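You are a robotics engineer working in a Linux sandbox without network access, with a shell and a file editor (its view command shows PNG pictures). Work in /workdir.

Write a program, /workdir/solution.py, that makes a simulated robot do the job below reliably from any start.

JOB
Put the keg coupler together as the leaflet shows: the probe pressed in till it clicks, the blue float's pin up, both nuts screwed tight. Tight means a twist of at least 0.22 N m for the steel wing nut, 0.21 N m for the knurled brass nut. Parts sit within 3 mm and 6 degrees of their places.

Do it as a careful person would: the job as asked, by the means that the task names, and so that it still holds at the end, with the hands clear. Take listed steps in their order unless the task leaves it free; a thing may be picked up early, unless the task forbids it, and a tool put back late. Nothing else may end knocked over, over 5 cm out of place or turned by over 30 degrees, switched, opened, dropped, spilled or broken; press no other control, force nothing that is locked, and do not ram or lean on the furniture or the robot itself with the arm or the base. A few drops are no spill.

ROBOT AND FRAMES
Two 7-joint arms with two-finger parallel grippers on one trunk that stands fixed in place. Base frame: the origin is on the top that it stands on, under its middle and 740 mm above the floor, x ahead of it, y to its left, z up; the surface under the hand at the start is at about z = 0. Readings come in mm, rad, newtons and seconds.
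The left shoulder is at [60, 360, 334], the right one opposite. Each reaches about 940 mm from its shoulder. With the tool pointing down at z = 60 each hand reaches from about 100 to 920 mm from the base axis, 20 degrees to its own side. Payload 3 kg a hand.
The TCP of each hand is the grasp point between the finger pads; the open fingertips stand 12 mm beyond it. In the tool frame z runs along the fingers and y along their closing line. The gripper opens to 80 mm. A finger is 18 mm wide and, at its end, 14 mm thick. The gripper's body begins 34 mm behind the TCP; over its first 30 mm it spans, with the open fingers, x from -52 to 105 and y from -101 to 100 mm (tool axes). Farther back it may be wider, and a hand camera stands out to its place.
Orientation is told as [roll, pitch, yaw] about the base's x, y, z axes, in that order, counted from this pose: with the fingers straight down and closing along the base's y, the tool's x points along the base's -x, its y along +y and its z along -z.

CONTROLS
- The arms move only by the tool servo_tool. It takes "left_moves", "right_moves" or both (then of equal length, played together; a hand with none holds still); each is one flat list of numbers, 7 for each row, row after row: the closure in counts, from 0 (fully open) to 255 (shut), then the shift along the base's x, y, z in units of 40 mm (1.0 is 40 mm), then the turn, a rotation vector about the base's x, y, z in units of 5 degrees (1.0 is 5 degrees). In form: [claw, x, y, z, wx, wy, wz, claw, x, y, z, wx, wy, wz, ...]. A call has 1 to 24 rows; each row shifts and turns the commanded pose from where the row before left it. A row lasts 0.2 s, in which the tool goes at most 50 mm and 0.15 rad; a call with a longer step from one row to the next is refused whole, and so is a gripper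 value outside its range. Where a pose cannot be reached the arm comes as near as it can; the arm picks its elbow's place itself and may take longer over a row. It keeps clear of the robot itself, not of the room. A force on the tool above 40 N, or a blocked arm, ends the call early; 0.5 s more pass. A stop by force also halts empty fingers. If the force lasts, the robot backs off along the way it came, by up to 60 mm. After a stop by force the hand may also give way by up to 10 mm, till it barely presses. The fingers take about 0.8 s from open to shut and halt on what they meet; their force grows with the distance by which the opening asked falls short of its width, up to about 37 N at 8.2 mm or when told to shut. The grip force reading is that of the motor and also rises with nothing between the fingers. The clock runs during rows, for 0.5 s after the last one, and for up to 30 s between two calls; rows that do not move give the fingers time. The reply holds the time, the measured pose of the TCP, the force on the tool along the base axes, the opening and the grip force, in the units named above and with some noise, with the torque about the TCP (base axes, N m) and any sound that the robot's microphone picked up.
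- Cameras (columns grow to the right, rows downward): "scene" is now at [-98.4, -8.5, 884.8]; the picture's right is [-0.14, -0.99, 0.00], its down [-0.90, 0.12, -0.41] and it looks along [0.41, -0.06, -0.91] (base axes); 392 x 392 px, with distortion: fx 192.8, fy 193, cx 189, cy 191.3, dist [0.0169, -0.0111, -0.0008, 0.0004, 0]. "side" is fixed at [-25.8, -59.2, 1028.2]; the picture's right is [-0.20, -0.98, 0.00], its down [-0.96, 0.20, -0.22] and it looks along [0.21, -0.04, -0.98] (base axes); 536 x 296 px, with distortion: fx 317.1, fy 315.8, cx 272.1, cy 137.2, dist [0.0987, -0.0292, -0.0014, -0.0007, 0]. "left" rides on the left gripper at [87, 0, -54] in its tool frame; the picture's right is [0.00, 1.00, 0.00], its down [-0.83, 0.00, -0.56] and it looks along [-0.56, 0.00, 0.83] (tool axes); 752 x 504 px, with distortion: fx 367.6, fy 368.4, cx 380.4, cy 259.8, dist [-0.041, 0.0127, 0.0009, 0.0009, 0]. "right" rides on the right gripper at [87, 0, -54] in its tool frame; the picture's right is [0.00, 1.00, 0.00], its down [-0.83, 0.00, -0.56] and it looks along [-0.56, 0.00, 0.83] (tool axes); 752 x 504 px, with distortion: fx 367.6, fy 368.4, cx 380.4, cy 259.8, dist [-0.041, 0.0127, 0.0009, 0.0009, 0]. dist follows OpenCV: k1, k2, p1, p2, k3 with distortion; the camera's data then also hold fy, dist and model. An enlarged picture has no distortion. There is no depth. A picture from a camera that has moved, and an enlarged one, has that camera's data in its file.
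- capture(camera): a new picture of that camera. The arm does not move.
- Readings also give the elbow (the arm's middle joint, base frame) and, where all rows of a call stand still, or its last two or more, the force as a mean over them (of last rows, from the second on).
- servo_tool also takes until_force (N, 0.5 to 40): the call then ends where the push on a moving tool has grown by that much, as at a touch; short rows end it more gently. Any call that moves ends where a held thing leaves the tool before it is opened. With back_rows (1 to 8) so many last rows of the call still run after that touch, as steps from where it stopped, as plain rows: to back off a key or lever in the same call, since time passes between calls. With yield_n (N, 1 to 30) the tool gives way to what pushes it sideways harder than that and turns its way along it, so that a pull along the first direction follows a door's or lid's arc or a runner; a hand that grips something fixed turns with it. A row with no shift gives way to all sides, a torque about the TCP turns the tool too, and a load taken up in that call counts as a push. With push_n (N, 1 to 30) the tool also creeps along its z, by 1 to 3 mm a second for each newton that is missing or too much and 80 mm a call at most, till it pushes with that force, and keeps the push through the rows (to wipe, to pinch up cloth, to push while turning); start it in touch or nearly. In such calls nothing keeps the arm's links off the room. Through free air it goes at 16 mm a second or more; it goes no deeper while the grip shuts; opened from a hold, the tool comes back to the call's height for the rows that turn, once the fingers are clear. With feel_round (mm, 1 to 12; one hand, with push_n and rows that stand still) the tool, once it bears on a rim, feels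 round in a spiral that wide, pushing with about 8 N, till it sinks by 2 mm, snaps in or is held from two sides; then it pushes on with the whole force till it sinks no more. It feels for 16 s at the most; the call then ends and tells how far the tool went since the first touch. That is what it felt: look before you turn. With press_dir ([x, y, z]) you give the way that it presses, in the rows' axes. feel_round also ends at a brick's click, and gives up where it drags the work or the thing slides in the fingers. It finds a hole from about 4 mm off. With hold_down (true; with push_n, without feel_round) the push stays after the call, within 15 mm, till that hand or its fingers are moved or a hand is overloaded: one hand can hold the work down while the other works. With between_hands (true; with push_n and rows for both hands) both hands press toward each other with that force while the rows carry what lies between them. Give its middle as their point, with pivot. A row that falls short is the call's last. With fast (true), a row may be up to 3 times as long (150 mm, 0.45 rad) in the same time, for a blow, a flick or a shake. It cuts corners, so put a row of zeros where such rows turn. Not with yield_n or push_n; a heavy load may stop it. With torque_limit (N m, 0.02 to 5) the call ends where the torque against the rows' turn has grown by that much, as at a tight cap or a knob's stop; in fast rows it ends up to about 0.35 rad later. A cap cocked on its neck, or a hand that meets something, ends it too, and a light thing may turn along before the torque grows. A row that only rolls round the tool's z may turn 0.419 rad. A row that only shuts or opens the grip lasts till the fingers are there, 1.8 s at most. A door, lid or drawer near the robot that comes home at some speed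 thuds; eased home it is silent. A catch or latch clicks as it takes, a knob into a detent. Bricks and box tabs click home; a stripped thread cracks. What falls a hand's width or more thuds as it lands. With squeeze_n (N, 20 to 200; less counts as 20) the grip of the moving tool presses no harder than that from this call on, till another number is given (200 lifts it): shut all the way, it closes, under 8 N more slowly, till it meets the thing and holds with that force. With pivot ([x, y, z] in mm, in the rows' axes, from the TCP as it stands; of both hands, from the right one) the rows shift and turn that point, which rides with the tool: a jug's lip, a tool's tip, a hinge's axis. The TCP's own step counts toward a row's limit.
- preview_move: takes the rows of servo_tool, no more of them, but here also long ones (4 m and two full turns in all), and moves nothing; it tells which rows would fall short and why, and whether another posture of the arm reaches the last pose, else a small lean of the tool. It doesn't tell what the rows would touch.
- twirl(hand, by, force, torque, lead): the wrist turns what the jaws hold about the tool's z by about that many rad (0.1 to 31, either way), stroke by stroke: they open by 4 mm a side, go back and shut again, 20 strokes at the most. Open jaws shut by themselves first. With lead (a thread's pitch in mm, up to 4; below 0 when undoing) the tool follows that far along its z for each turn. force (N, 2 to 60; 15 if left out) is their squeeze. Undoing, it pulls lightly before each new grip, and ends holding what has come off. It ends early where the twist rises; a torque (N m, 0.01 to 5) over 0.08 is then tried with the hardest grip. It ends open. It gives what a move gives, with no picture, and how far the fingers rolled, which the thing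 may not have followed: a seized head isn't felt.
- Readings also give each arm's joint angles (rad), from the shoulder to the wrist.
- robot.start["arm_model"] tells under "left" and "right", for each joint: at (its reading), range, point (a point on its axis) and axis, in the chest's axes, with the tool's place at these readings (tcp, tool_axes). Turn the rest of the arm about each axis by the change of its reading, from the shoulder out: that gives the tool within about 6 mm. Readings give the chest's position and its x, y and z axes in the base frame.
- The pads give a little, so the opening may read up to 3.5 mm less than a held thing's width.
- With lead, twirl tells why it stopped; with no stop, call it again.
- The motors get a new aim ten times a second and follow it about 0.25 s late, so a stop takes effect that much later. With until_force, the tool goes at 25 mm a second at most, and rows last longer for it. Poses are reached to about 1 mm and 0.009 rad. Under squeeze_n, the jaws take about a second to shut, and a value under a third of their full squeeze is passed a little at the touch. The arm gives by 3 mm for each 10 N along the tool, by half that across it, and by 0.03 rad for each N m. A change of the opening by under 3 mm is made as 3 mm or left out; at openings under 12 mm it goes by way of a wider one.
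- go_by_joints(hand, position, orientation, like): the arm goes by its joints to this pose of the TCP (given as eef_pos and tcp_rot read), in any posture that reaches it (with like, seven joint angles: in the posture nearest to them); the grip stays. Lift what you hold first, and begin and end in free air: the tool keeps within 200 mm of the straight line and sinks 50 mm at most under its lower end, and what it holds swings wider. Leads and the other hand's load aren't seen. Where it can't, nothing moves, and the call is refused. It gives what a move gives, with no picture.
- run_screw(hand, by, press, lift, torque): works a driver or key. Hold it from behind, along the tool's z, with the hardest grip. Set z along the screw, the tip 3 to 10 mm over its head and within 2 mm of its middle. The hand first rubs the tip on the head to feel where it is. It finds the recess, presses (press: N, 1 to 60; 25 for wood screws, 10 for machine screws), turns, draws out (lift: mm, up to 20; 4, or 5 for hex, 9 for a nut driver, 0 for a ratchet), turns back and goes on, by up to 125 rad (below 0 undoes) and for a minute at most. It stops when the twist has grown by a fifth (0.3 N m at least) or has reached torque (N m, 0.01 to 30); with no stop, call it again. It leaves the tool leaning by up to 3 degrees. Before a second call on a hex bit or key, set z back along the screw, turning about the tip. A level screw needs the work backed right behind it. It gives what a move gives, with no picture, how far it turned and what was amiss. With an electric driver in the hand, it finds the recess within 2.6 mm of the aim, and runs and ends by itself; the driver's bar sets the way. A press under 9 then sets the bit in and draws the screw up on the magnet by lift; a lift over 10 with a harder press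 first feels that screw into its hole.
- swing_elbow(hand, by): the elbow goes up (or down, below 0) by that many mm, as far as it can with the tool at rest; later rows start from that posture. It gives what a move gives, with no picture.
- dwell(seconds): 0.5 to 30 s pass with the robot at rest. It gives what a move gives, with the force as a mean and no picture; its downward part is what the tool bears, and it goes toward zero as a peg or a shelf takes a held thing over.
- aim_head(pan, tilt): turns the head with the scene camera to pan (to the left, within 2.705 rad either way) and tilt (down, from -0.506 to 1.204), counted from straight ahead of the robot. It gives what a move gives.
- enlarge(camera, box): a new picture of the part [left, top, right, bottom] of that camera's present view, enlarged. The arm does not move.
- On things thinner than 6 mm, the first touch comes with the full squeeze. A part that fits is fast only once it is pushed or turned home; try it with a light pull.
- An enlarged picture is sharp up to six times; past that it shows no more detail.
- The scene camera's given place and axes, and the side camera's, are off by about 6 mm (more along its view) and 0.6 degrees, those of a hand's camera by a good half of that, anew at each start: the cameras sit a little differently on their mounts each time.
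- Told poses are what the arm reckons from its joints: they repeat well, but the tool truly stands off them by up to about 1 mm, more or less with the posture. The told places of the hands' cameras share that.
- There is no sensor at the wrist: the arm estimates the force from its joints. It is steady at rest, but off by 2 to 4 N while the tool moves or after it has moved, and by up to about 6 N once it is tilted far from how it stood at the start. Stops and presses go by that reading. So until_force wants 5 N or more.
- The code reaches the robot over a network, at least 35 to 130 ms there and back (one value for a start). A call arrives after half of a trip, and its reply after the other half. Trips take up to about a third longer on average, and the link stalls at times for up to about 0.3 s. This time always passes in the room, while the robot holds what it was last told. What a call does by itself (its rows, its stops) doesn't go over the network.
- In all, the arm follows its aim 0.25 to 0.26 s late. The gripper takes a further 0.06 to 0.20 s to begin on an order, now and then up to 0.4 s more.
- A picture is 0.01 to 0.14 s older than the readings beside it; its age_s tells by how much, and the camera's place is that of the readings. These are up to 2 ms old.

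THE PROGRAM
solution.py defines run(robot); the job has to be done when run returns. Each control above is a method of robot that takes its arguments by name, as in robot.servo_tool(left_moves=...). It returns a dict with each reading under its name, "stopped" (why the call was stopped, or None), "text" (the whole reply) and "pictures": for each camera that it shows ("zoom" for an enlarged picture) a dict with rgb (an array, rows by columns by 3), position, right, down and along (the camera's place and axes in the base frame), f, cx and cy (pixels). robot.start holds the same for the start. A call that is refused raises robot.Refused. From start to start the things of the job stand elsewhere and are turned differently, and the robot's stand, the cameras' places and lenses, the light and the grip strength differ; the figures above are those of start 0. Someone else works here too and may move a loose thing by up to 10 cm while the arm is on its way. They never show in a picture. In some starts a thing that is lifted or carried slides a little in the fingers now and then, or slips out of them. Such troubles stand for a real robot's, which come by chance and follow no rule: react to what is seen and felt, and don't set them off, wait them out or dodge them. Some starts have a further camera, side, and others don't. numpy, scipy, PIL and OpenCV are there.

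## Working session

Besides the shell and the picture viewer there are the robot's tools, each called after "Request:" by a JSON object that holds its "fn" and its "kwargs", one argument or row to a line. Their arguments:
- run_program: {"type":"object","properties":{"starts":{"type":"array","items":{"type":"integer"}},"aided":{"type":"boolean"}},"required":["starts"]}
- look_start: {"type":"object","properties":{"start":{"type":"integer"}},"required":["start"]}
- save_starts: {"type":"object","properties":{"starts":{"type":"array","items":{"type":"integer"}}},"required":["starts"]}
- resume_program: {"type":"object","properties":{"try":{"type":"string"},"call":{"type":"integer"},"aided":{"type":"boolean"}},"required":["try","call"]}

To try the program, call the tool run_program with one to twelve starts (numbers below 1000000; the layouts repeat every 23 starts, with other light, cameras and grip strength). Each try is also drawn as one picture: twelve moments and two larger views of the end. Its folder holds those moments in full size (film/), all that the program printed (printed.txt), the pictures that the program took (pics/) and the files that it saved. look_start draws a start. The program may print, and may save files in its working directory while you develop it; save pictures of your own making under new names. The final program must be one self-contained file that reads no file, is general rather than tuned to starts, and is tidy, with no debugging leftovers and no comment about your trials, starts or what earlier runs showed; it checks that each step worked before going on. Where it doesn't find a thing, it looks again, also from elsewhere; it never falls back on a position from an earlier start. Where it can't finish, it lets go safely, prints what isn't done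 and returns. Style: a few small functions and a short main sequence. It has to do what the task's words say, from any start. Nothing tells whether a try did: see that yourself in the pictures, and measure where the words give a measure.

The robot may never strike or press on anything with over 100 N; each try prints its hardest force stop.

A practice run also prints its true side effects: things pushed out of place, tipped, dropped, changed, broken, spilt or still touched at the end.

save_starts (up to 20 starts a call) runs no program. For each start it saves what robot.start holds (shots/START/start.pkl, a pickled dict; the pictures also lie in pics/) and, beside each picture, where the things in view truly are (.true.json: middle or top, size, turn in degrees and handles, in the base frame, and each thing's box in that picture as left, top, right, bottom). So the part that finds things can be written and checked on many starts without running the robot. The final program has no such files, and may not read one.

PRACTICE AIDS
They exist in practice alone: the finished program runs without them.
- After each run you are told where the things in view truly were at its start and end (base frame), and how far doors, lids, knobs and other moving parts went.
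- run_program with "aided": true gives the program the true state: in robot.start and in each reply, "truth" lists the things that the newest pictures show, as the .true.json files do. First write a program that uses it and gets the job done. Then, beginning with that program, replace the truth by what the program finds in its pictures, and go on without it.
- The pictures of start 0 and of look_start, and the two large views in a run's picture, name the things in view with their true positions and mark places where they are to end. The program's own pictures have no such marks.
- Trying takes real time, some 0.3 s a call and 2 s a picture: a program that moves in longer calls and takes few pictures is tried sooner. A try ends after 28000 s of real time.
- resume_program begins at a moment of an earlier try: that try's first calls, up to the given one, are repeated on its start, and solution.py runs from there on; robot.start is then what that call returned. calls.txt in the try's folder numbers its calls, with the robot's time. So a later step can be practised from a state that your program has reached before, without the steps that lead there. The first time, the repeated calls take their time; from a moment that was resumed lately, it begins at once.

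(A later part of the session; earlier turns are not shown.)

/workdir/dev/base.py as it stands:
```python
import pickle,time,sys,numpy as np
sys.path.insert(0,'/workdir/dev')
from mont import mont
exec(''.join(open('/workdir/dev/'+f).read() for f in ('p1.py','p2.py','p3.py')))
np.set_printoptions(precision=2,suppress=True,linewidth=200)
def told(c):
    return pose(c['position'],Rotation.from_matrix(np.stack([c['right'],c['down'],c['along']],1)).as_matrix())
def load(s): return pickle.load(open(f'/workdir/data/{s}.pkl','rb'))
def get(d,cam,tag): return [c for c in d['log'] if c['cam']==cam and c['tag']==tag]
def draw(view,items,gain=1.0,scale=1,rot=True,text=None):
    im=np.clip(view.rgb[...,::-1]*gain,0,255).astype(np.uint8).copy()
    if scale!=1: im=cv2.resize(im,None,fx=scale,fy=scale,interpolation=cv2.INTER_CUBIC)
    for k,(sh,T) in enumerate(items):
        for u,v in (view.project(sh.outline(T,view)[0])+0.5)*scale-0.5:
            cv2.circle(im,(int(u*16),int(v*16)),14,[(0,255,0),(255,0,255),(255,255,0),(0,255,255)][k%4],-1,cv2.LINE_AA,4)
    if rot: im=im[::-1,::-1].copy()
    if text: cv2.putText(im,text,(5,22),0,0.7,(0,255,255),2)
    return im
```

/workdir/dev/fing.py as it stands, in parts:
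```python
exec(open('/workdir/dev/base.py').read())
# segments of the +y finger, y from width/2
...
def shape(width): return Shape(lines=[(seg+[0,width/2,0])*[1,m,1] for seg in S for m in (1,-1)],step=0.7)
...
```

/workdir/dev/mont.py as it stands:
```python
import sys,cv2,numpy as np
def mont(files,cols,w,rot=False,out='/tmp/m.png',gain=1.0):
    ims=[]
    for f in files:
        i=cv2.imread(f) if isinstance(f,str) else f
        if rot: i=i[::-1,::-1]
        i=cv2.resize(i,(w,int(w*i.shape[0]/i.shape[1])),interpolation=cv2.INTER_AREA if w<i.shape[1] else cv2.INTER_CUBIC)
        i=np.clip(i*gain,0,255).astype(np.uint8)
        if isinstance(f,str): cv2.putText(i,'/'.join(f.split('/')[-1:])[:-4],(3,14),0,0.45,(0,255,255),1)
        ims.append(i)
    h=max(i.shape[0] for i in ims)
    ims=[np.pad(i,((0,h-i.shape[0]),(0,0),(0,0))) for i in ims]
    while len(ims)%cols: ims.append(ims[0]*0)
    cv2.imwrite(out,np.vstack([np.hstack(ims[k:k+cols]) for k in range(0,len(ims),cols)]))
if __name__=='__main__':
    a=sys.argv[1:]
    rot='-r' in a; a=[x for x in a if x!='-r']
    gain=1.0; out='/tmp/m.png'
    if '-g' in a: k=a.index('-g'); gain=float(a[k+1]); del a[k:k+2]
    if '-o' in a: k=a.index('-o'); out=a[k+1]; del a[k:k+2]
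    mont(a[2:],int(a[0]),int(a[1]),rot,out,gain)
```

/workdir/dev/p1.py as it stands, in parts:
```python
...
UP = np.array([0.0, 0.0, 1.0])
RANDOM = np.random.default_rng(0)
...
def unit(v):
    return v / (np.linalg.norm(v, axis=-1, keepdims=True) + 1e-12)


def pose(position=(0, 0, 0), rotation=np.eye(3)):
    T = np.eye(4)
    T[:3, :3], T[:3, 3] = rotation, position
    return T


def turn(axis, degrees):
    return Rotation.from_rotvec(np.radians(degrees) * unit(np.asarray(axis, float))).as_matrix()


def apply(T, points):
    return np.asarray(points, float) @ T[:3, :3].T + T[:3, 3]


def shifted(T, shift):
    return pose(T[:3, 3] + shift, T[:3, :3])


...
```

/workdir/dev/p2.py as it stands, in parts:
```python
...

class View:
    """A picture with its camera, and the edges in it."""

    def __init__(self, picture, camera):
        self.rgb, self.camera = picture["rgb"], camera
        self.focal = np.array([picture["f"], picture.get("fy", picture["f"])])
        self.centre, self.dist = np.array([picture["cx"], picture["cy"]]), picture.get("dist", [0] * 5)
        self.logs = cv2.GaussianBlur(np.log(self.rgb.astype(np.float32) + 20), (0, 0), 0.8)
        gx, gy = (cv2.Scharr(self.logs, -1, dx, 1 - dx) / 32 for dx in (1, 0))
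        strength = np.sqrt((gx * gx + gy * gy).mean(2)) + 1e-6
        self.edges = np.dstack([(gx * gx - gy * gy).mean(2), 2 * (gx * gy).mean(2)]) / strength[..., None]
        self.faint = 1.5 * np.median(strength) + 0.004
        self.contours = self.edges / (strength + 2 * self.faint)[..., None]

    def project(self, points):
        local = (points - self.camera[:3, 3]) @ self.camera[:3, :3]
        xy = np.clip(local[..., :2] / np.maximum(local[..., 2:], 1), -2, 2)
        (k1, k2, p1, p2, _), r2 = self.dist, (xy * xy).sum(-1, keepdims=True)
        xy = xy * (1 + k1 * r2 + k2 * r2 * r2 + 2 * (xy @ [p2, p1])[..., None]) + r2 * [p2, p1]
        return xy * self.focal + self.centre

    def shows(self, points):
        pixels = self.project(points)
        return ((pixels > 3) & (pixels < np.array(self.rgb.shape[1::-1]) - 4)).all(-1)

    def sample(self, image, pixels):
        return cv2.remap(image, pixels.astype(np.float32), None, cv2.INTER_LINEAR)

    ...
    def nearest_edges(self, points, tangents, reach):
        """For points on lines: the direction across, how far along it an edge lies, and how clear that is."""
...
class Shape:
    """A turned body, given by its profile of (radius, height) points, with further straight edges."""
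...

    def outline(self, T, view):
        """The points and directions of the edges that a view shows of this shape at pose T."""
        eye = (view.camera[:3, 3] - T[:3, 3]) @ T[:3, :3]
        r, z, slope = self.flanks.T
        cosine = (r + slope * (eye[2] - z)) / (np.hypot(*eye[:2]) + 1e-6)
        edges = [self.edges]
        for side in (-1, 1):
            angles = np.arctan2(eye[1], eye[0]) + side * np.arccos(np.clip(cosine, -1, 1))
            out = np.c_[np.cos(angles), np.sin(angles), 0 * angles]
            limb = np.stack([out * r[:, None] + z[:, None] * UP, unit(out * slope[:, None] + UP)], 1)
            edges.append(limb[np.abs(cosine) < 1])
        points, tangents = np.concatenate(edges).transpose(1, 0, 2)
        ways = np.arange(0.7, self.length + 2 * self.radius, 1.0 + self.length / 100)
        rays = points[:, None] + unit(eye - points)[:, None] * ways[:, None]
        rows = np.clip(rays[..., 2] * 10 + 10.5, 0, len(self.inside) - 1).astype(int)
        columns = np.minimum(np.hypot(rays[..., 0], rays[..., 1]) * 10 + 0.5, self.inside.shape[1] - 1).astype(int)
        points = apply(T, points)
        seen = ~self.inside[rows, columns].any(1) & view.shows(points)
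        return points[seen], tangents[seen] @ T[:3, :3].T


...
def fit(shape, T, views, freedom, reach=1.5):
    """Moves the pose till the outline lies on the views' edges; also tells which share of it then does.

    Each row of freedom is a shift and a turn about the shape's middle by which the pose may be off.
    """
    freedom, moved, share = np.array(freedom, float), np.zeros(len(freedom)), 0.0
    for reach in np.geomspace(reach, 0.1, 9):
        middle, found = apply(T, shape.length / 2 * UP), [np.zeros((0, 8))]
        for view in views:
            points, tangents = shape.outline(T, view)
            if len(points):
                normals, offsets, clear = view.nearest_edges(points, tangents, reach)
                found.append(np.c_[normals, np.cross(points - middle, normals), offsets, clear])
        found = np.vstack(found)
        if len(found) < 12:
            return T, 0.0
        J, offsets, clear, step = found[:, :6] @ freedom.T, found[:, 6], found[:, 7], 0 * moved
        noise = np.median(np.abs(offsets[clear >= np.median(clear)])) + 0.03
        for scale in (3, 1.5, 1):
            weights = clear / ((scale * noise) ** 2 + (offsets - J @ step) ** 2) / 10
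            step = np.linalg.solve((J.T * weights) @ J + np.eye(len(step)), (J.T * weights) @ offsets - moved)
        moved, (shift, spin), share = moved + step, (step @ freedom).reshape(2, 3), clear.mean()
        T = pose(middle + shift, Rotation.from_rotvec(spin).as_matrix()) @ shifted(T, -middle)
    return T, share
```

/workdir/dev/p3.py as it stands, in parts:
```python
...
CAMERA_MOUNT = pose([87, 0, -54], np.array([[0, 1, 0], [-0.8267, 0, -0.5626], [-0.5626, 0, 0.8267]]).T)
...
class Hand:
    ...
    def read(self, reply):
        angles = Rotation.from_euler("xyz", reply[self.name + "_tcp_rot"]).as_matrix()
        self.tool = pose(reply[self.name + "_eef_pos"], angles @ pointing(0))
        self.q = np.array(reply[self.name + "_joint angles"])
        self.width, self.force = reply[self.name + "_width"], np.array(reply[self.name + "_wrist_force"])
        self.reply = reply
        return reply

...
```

```bash
cd /workdir; python3 - <<'E'
s=open('dev/p2.py').read()
s=s.replace('''        gx, gy = (cv2.Scharr(self.logs, -1, dx, 1 - dx) / 32 for dx in (1, 0))
        strength = np.sqrt((gx * gx + gy * gy).mean(2)) + 1e-6
        self.edges = np.dstack([(gx * gx - gy * gy).mean(2), 2 * (gx * gy).mean(2)]) / strength[..., None]
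        self.faint = 1.5 * np.median(strength) + 0.004
        self.contours = self.edges / (strength + 2 * self.faint)[..., None]
''','''        self.edges, strength = edge_map(self.logs)
        self.faint = 1.5 * np.median(strength) + 0.004
''')
s=s.replace('''class View:''','''def edge_map(image):
    """Each pixel's edge as a vector at twice the edge's angle, and its strength."""
    gx, gy = (cv2.Scharr(image, -1, dx, 1 - dx) / 32 for dx in (1, 0))
    xx, yy, xy = (cv2.transform(a * b, np.full((1, 3), 1 / 3)) for a, b in ((gx, gx), (gy, gy), (gx, gy)))
    strength = np.sqrt(xx + yy) + 1e-6
    return np.dstack([(xx - yy) / strength, 2 * xy / strength]), strength


class View:''')
s=s.replace('''    def outline(self, T, view):
        """The points and directions of the edges that a view shows of this shape at pose T."""
        eye = (view.camera[:3, 3] - T[:3, 3]) @ T[:3, :3]''','''    def outline(self, T, eye):
        """The points and directions of the edges that an eye sees of this shape at pose T."""
        eye = (eye - T[:3, 3]) @ T[:3, :3]''')
s=s.replace('''        points = apply(T, points)
        seen = ~self.inside[rows, columns].any(1) & view.shows(points)
        return points[seen], tangents[seen] @ T[:3, :3].T
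''','''        seen = ~self.inside[rows, columns].any(1)
        return apply(T, points[seen]), tangents[seen] @ T[:3, :3].T
''')
s=s.replace('''            points, tangents = shape.outline(T, view)
            if len(points):
                normals, offsets, clear = view.nearest_edges(points, tangents, reach)
                found.append(np.c_[normals, np.cross(points - middle, normals), offsets, clear])''','''            points, tangents = shape.outline(T, view.camera[:3, 3])
            shown = view.shows(points)
            if shown.any():
                normals, offsets, clear = view.nearest_edges(points[shown], tangents[shown], reach)
                found.append(np.c_[normals, np.cross(points[shown] - middle, normals), offsets, clear])''')
s+='''

class Overview:
    """Several views laid over each other as seen from above, level by level."""

    def __init__(self, views, low, high, step):
        self.views, self.step, self.levels = views, step, {}
        self.grid = np.dstack(np.meshgrid(*(np.arange(a, b, step) for a, b in zip(low, high)), [0.0]))

    def level(self, z):
        if z not in self.levels:
            total, count = 0, 0.4
            for view in self.views:
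                points = self.grid + z * UP
                edges, strength = edge_map(view.sample(view.logs, view.project(points)))
                shown = view.shows(points).astype(np.float32)
                total, count = total + edges * (shown / (strength + 0.04))[..., None], count + shown
            self.levels[z] = cv2.GaussianBlur(total / count[..., None], (0, 0), 0.7).transpose(2, 0, 1).copy()
        return self.levels[z]

    def guesses(self, shape, rests, count):
        """The poses at which the shape's outline from above, in one of its ways to rest, is matched best."""
        scores = np.zeros((len(rests), *self.grid.shape[:2]), np.float32)
        height, width = self.grid.shape[:2]
        for score, T in zip(scores, rests):
            points, tangents = shape.outline(T, 5000 * UP)
            flat = np.flatnonzero(np.abs(tangents[:, 2]) < 0.7)
            chosen = flat[np.linspace(0, len(flat) - 1, 70).astype(int)]
            for (x, y, z), (tx, ty) in zip(points[chosen], unit(tangents[chosen, :2]).tolist()):
                x, y = int(np.clip(round(x / self.step), -width, width)), int(np.clip(round(y / self.step), -height, height))
                edges = self.level(2 * round(z / 2))[:, max(y, 0):height + min(y, 0), max(x, 0):width + min(x, 0)]
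                score[max(-y, 0):height - max(y, 0), max(-x, 0):width - max(x, 0)] += \\
                    edges[0] * (ty * ty - tx * tx) - edges[1] * (2 * tx * ty)
        found, apart = [], int(5 / self.step)
        for _ in range(count):
            k, y, x = np.unravel_index(scores.argmax(), scores.shape)
            found.append((shifted(rests[k], self.grid[y, x]), scores[k, y, x] / 70))
            alike = [T[:3, 2] @ rests[k][:3, 2] > 0.9 for T in rests]
            scores[alike, max(y - apart, 0):y + apart + 1, max(x - apart, 0):x + apart + 1] = -99
        return found
'''
open('dev/p2.py','w').write(s)
s=open('dev/base.py').read()
s=s.replace("sh.outline(T,view)[0]","sh.outline(T,view.camera[:3,3])[0]").replace("('p1.py','p2.py','p3.py')","('p1.py','p2.py','p2b.py','p3.py')")
s+='''
FING=pickle.load(open('/workdir/data/fing.pkl','rb'))[1]
def view_of(s,c): return View(c,c['tool']@np.linalg.inv(FING[s,c['cam']])@CAMERA_MOUNT)
'''
open('dev/base.py','w').write(s)
E
cat > dev/p2b.py <<'E'


# ---------------------------------------------------------------- the parts

def box(x, y, z, middle=(0, 0)):
    return [(middle[0] + x * a, middle[1] + y * b, z) for a, b in ((1, 1), (-1, 1), (-1, -1), (1, -1), (1, 1))]


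def circle(radius, z, y):
    return [(radius * np.cos(a), y + radius * np.sin(a), z) for a in np.linspace(0, 2 * np.pi, 25)]


PROBE = Shape([(0, 8), (4, 8), (4, 0), (8.5, 0), (10, 1.5), (10, 56), (14, 56), (14, 62), (11, 62), (11, 83.2),
               (10.2, 84), (6.2, 84), (6.2, 60), (0, 60)], rings=[(10.1, z) for z in (13, 15, 39, 41)])
FLOAT = Shape([(0, 0), (4.2, 0), (5.6, 1.5), (5.6, 20), (3.2, 23), (3.2, 26), (0, 26)], step=0.7)
SEAL = Shape([(4.5, 0), (9.2, 0), (9.2, 5), (4.5, 5), (4.5, 0)], step=0.7)
STEEL_TAIL = Shape([(3, 0), (4, 0), (4, 3.5), (9.8, 3.5), (9.8, 6.5), (4.4, 6.5), (4.4, 23), (5, 23), (4.6, 30), (5, 30),
                    (4.6, 37), (5, 37), (4.1, 44), (3, 44), (3, 0)], step=0.7)
WING_NUT = Shape([(11.5, 0), (15, 0), (15, 16.7), (14.2, 17.5), (5.6, 17.5), (5.6, 15), (11.5, 15), (11.5, 0)],
                 lines=[[(16 * a, 2.2 * b, 17), (22 * a, 2.2 * b, 20), (27 * a, 2.2 * b, 20), (28.5 * a, 2.2 * b, 17.5)]
                        for a in (1, -1) for b in (1, -1)], step=1)
VALVE = Shape([(0, 0), (2.6, 0), (5.8, 7.5), (5.8, 15), (9.5, 15), (9.5, 20), (4.7, 20), (4.5, 15.5), (0, 15.5)], step=0.7)
BRASS_TAIL = Shape([(2.6, 0), (4, 0), (4, 3.5), (9.8, 3.5), (9.8, 6.5), (4, 6.5), (4, 16.5), (4.6, 16.5), (4.2, 23.5),
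                    (4.6, 23.5), (4.2, 30.5), (4.6, 30.5), (3.7, 37.5), (2.6, 37.5), (2.6, 0)], step=0.7)
BRASS_NUT = Shape([(11.5, 0), (15.5, 0), (15.5, 18.6), (14.6, 19.5), (5.2, 19.5), (5.2, 17), (11.5, 17), (11.5, 0)], step=1)
COUPLER = Shape([(0, 8), (30, 8), (30, 30), (19, 40), (19, 94.8), (17.8, 96), (11.6, 96), (10.5, 95), (10.5, 60), (0, 60)],
                lines=[box(58, 80, 8, (0, -4)), circle(10.2, 90, -60), circle(6.8, 90, -60), box(9, 35, 80, (0, 90))])
HOLDER = Shape(lines=[box(75, 25, 14)])
E
cat > /tmp/a.py <<'E'
exec(open('/workdir/dev/base.py').read())
def stand(z,yaws=(0,)): return [pose([0,0,z],turn(UP,a)) for a in yaws]
def lying(sh,tilt,z,n): return [pose([0,0,z],turn(UP,a)@turn([0,1,0],tilt))@pose(-sh.length/2*UP) for a in np.arange(n)*360/n]
P={'steel probe':(PROBE,lying(PROBE,86,13,72)),'blue check float':(FLOAT,stand(0)+lying(FLOAT,90,5.6,18)),'black seal':(SEAL,stand(25)),'steel hose tail':(STEEL_TAIL,stand(21)),
'steel wing nut':(WING_NUT,stand(0,range(0,180,10))),'red gas valve':(VALVE,stand(0)+stand(8)+[pose([0,0,20],turn([1,0,0],180))]),'brass hose tail':(BRASS_TAIL,stand(21)),'knurled brass nut':(BRASS_NUT,stand(0)),
'coupler':(COUPLER,stand(0,range(-12,13,3))),'gas parts holder':(HOLDER,stand(0,range(0,180,3)))}
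F=np.diag([3,3,2,.02,.02,.1])
out={}
for s in map(int,sys.argv[1:]):
    d=load(s); t0=time.time()
    vs=[view_of(s,c) for c in d['log'] if c['tag'] in('ahead','down')]
    O=Overview(vs,(-20,-430),(580,400),1.5); line=[]; items=[]
    for n,(sh,rests) in P.items():
        G=[(*fit(sh,T,vs,F,2),sc) for T,sc in O.guesses(sh,rests,6)]
        tr=np.array(d['truth'][n]['centre']) if n in d['truth'] else None
        mids=[apply(T,sh.length/2*UP) for T,_,_ in G]
        good=[k for k,m in enumerate(mids) if tr is None and k==0 or tr is not None and np.linalg.norm((m-tr)[:2])<4]
        bad=[k for k,m in enumerate(mids) if not good or np.linalg.norm(m-mids[good[0]])>10]
        if good:
            k=max(good,key=lambda k:G[k][1]); out[s,n]=G[k][0]; items.append((sh,G[k][0]))
            line.append('%s#%d %.2f/%.2f %.2f/%.2f'%(n.split()[-1][:4],k,G[k][2],max([G[j][2] for j in bad],default=0),G[k][1],max([G[j][1] for j in bad],default=0)))
        else: line.append(n.split()[-1][:4]+' MISS')
    print(s,round(time.time()-t0),' | '.join(line))
mont([draw(v,items,1.2,2) for v in vs],2,1000,out='/tmp/m1.png')
pickle.dump(out,open('/tmp/out.pkl','wb'))
E
OMP_NUM_THREADS=1 python3 /tmp/a.py 2 6 11 0
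```

```text
2 20 prob MISS | floa MISS | seal#0 0.59/0.38 0.73/0.40 | tail#3 0.22/0.42 0.54/0.40 | nut#1 0.31/0.41 0.58/0.64 | valv#1 0.49/0.60 0.81/0.64 | tail#4 0.22/0.43 0.56/0.44 | nut#0 0.48/0.31 0.78/0.53 | coup#0 0.38/0.20 0.52/0.26 | hold#1 0.61/0.65 0.89/0.88
6 17 prob MISS | floa MISS | seal#0 0.54/0.38 0.72/0.61 | tail MISS | nut#0 0.39/0.33 0.60/0.55 | valv MISS | tail#1 0.24/0.29 0.53/0.34 | nut#1 0.38/0.40 0.62/0.57 | coup#0 0.36/0.00 0.53/0.00 | hold#1 0.54/0.62 0.84/0.88
11 15 prob MISS | floa#0 0.37/0.32 0.59/0.41 | seal#0 0.56/0.36 0.77/0.62 | tail MISS | nut#1 0.39/0.40 0.57/0.60 | valv#1 0.42/0.57 0.71/0.65 | tail#2 0.23/0.34 0.58/0.41 | nut#0 0.47/0.37 0.71/0.52 | coup#0 0.37/0.18 0.51/0.26 | hold#1 0.54/0.62 0.88/0.91
0 20 prob MISS | floa MISS | seal#0 0.58/0.37 0.74/0.59 | tail#4 0.21/0.43 0.56/0.44 | nut#1 0.32/0.43 0.52/0.61 | valv#1 0.43/0.57 0.78/0.64 | tail MISS | nut#0 0.56/0.32 0.75/0.48 | coup#0 0.35/0.00 0.50/0.00 | hold#0 0.63/0.62 0.89/0.83
```

View /tmp/m1.png

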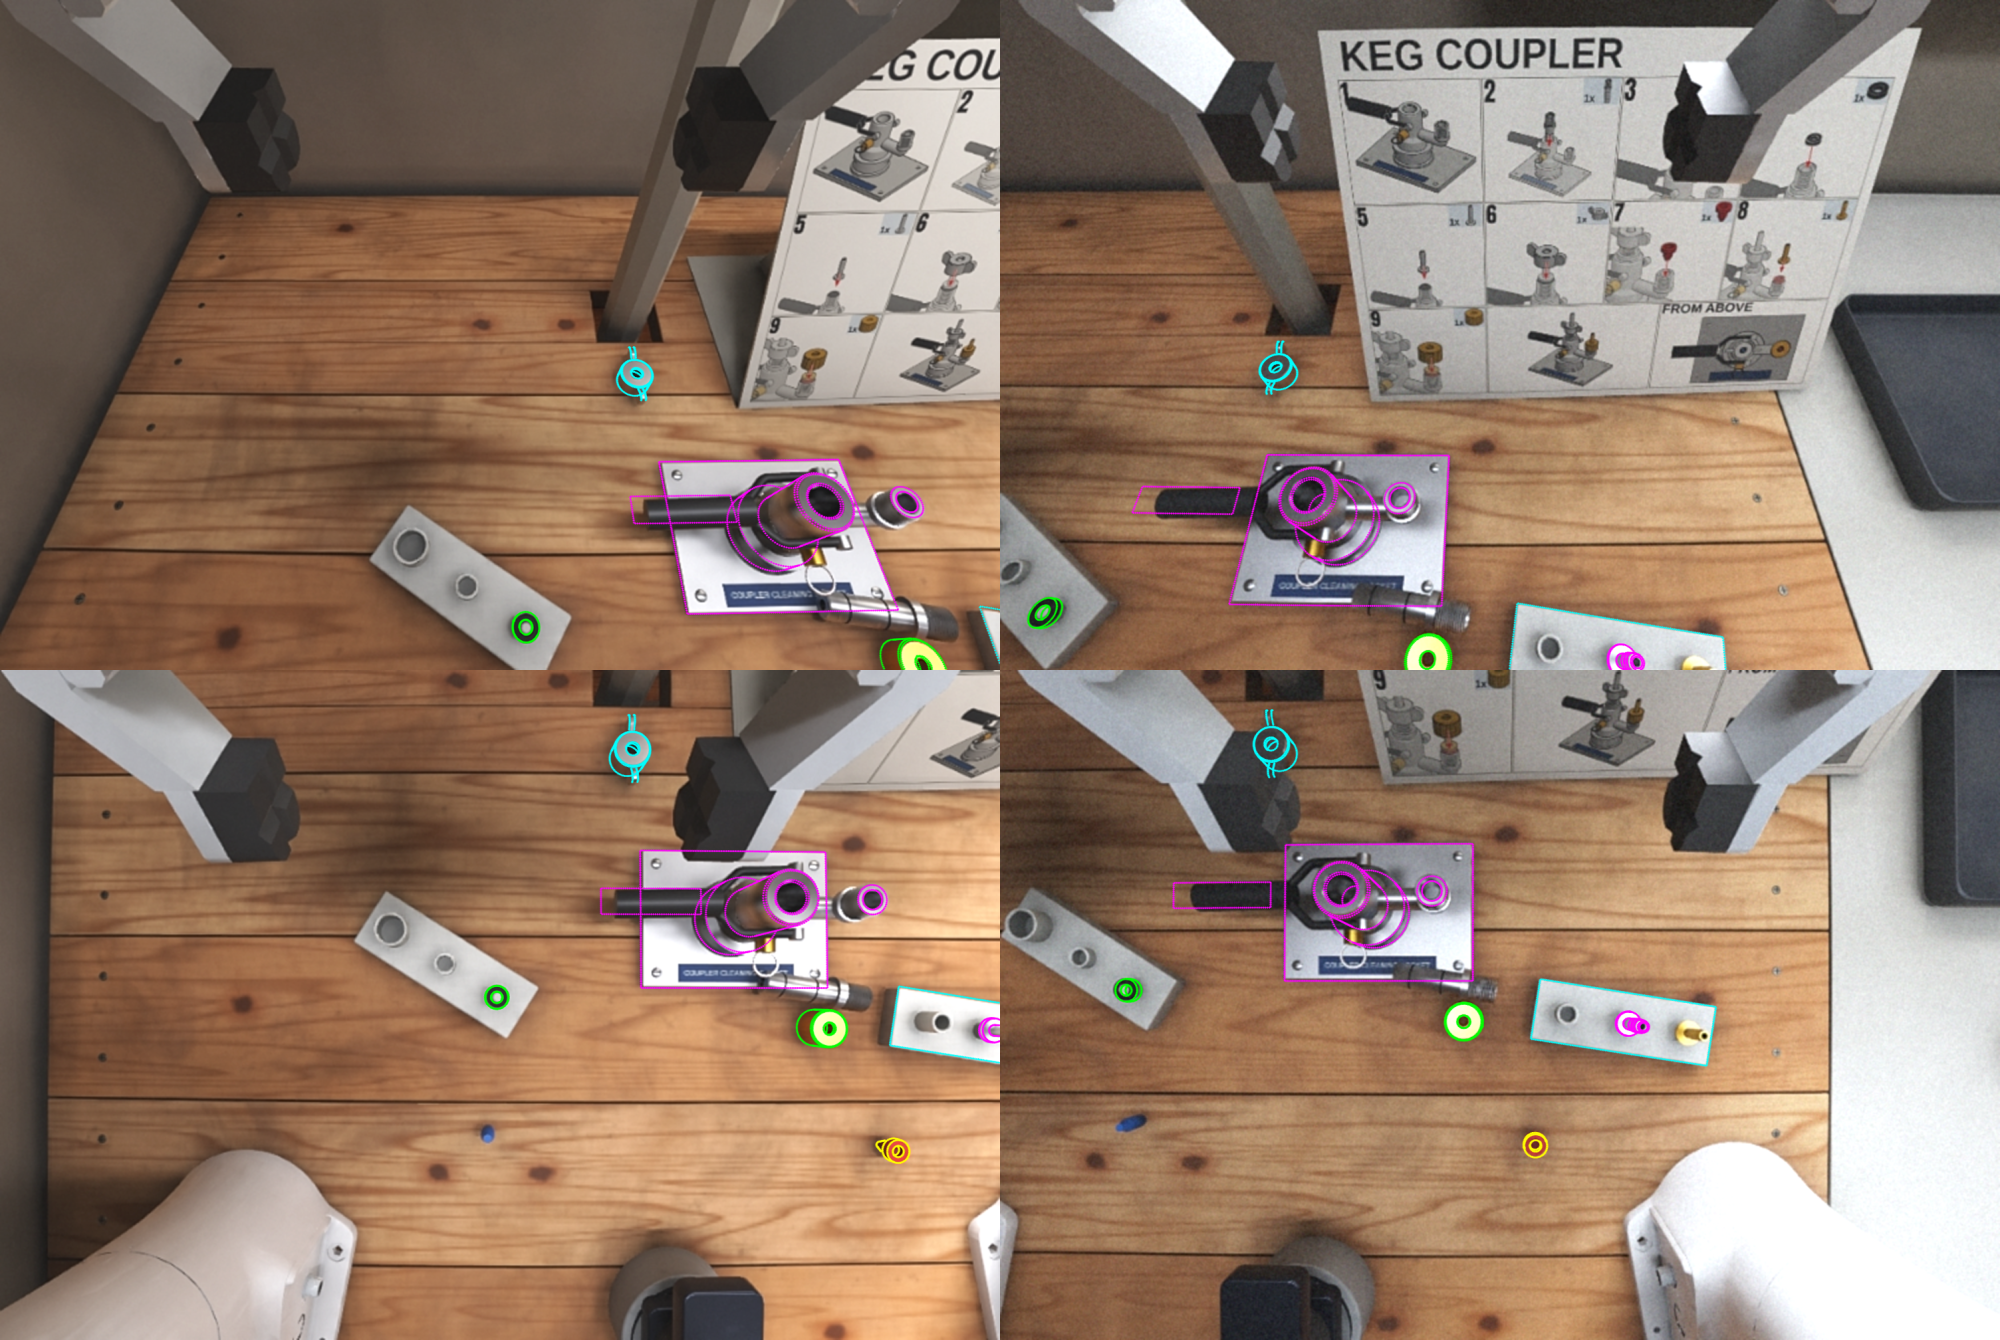

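```bash
cd /workdir; cat > /tmp/b.py <<'E'
exec(open('/workdir/dev/base.py').read())
def stand(z,yaws=(0,)): return [pose([0,0,z],turn(UP,a)) for a in yaws]
def lying(sh,tilt,z,n): return [pose([0,0,z],turn(UP,a)@turn([0,1,0],tilt))@pose(-sh.length/2*UP) for a in np.arange(n)*360/n]
P={'steel probe':(PROBE,lying(PROBE,86,13,36)),'blue check float':(FLOAT,stand(0)+lying(FLOAT,90,5.6,18)),'black seal':(SEAL,stand(25)),'steel hose tail':(STEEL_TAIL,stand(21)),
'steel wing nut':(WING_NUT,stand(0,range(0,180,10))),'red gas valve':(VALVE,stand(0)+stand(8)+[pose([0,0,20],turn([1,0,0],180))]),'brass hose tail':(BRASS_TAIL,stand(21)),'knurled brass nut':(BRASS_NUT,stand(0))}
F=np.diag([1,1,1,.02,.02,.1]); out={}; col={n:[] for n in P}; ims=[]
for s in range(23):
    d=load(s); vs=[view_of(s,c) for c in d['log'] if c['tag'] in('ahead','down')]
    for n,(sh,rests) in P.items():
        c=np.array(d['truth'][n]['centre'])
        if n=='steel probe': rests=[shifted(T,[0,0,c[2]-13]) for T in rests]
        G=[fit(sh,shifted(T,c*[1,1,0]),vs,F,2) for T in rests if abs(apply(T,sh.length/2*UP)[2]-c[2])<3]
        T,share=max(G,key=lambda g:g[1]); out[s,n]=T
        zz,rr=np.nonzero(sh.inside); k=RANDOM.choice(len(zz),60,p=(rr+1.)/(rr+1.).sum()); a=RANDOM.uniform(0,7,60)
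        pts=apply(T,np.c_[rr[k]/10*np.cos(a),rr[k]/10*np.sin(a),zz[k]/10-1])
        for v in vs:
            if v.shows(pts).all():
                L=v.sample(v.logs,v.project(pts)[None])[0]
                ch=v.logs[::4,::4].reshape(-1,3); wood=ch[(ch[:,0]-ch[:,2])>np.percentile(ch[:,0]-ch[:,2],60)]; w=np.median(wood,0)
                m=np.median(L,0); col[n].append([m[0]-m[1],m[1]-m[2],m[1],w[0]-w[1],w[1]-w[2],w[1]])
        if n=='steel probe':
            print(s,(apply(T,42*UP)-c).round(1),round(share,2),end='; ')
            if s<12:
                v=vs[2] if c[1]>0 else vs[3]; u,w_=v.project(c*1.0).astype(int); im=draw(v,[(sh,T)],1.2,4,rot=False); ims.append(im[max(0,4*w_-200):4*w_+200,max(0,4*u-200):4*u+200])
print()
for n in P:
    a=np.array(col[n]); print(n); print(np.percentile(np.c_[a[:,:3],a[:,:3]-a[:,3:]],[10,50,90],axis=0).T.ravel())
print(np.percentile(a[:,3:],[0,10,50,90,100],axis=0).T)
pickle.dump(out,open('/workdir/data/poses.pkl','wb'))
mont(ims,6,320,out='/tmp/m1.png')
E
OMP_NUM_THREADS=1 python3 /tmp/b.py
```

```text
0 [-0.3 -0.1  1.2] 0.48; 1 [-0.2 -0.3  1.4] 0.45; 2 [-0.9 -1.1  0.6] 0.4; 3 [-0.5  0.1  0.4] 0.45; 4 [-0.2 -1.   0.7] 0.43; 5 [-0.7 -0.7  0.3] 0.56; 6 [-0.8 -0.9  0.6] 0.37; 7 [-0.6 -0.7  0.8] 0.41; 8 [-0.2 -0.3  1.1] 0.45; 9 [-0.5 -1.2  0.2] 0.5; 10 [-0.9 -0.8  0. ] 0.41; 11 [ 0.9 -1.1  0.1] 0.54; 12 [ 0.6 -0.6  0.7] 0.53; 13 [0.3 0.2 0.4] 0.41; 14 [-0.6 -1.1  0.8] 0.43; 15 [ 0.3 -1.4  0.7] 0.48; 16 [-1.2  0.7 -0.9] 0.54; 17 [ 0.2 -0.4 -0.4] 0.41; 18 [-0.1 -0.5 -0.3] 0.4; 19 [0.6 0.1 0.2] 0.44; 20 [-0.7 -0.2  1. ] 0.42; 21 [-0.2  0.3 -0.3] 0.32; 22 [-1.4 -0.3  0.7] 0.42; 
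steel probe
[ 0.07  0.13  0.2   0.01  0.1   0.16  4.27  4.5   4.8  -0.24 -0.19 -0.13 -0.29 -0.23 -0.18 -0.44 -0.19  0.04]
blue check float
[-0.24 -0.16 -0.04 -0.37 -0.3  -0.2   4.11  4.35  4.57 -0.55 -0.48 -0.39 -0.71 -0.63 -0.53 -0.57 -0.39 -0.18]
black seal
[-0.01  0.03  0.08 -0.01  0.04  0.07  3.97  4.15  4.39 -0.31 -0.29 -0.27 -0.31 -0.29 -0.27 -0.74 -0.54 -0.37]
steel hose tail
[ 0.02  0.06  0.1   0.01  0.04  0.08  4.92  5.06  5.17 -0.29 -0.27 -0.23 -0.31 -0.29 -0.25  0.25  0.34  0.43]
steel wing nut
[ 0.02  0.1   0.15 -0.01  0.08  0.14  4.21  4.55  5.29 -0.3  -0.23 -0.16 -0.31 -0.26 -0.2  -0.52 -0.17  0.64]
red gas valve
[ 0.8   0.9   0.96  0.03  0.08  0.11  3.93  4.11  4.32  0.48  0.57  0.63 -0.28 -0.26 -0.23 -0.73 -0.6  -0.45]
brass hose tail
[ 0.18  0.24  0.3   0.48  0.64  0.72  4.73  4.95  5.1  -0.13 -0.08 -0.02  0.15  0.31  0.37  0.05  0.18  0.32]
knurled brass nut
[ 0.11  0.23  0.34  0.37  0.65  0.79  4.32  4.87  5.31 -0.21 -0.07  0.    0.06  0.32  0.45 -0.49  0.2   0.61]
[[0.25 0.29 0.32 0.36 0.38]
 [0.26 0.29 0.33 0.37 0.41]
 [4.53 4.6  4.71 4.87 5.02]]
```

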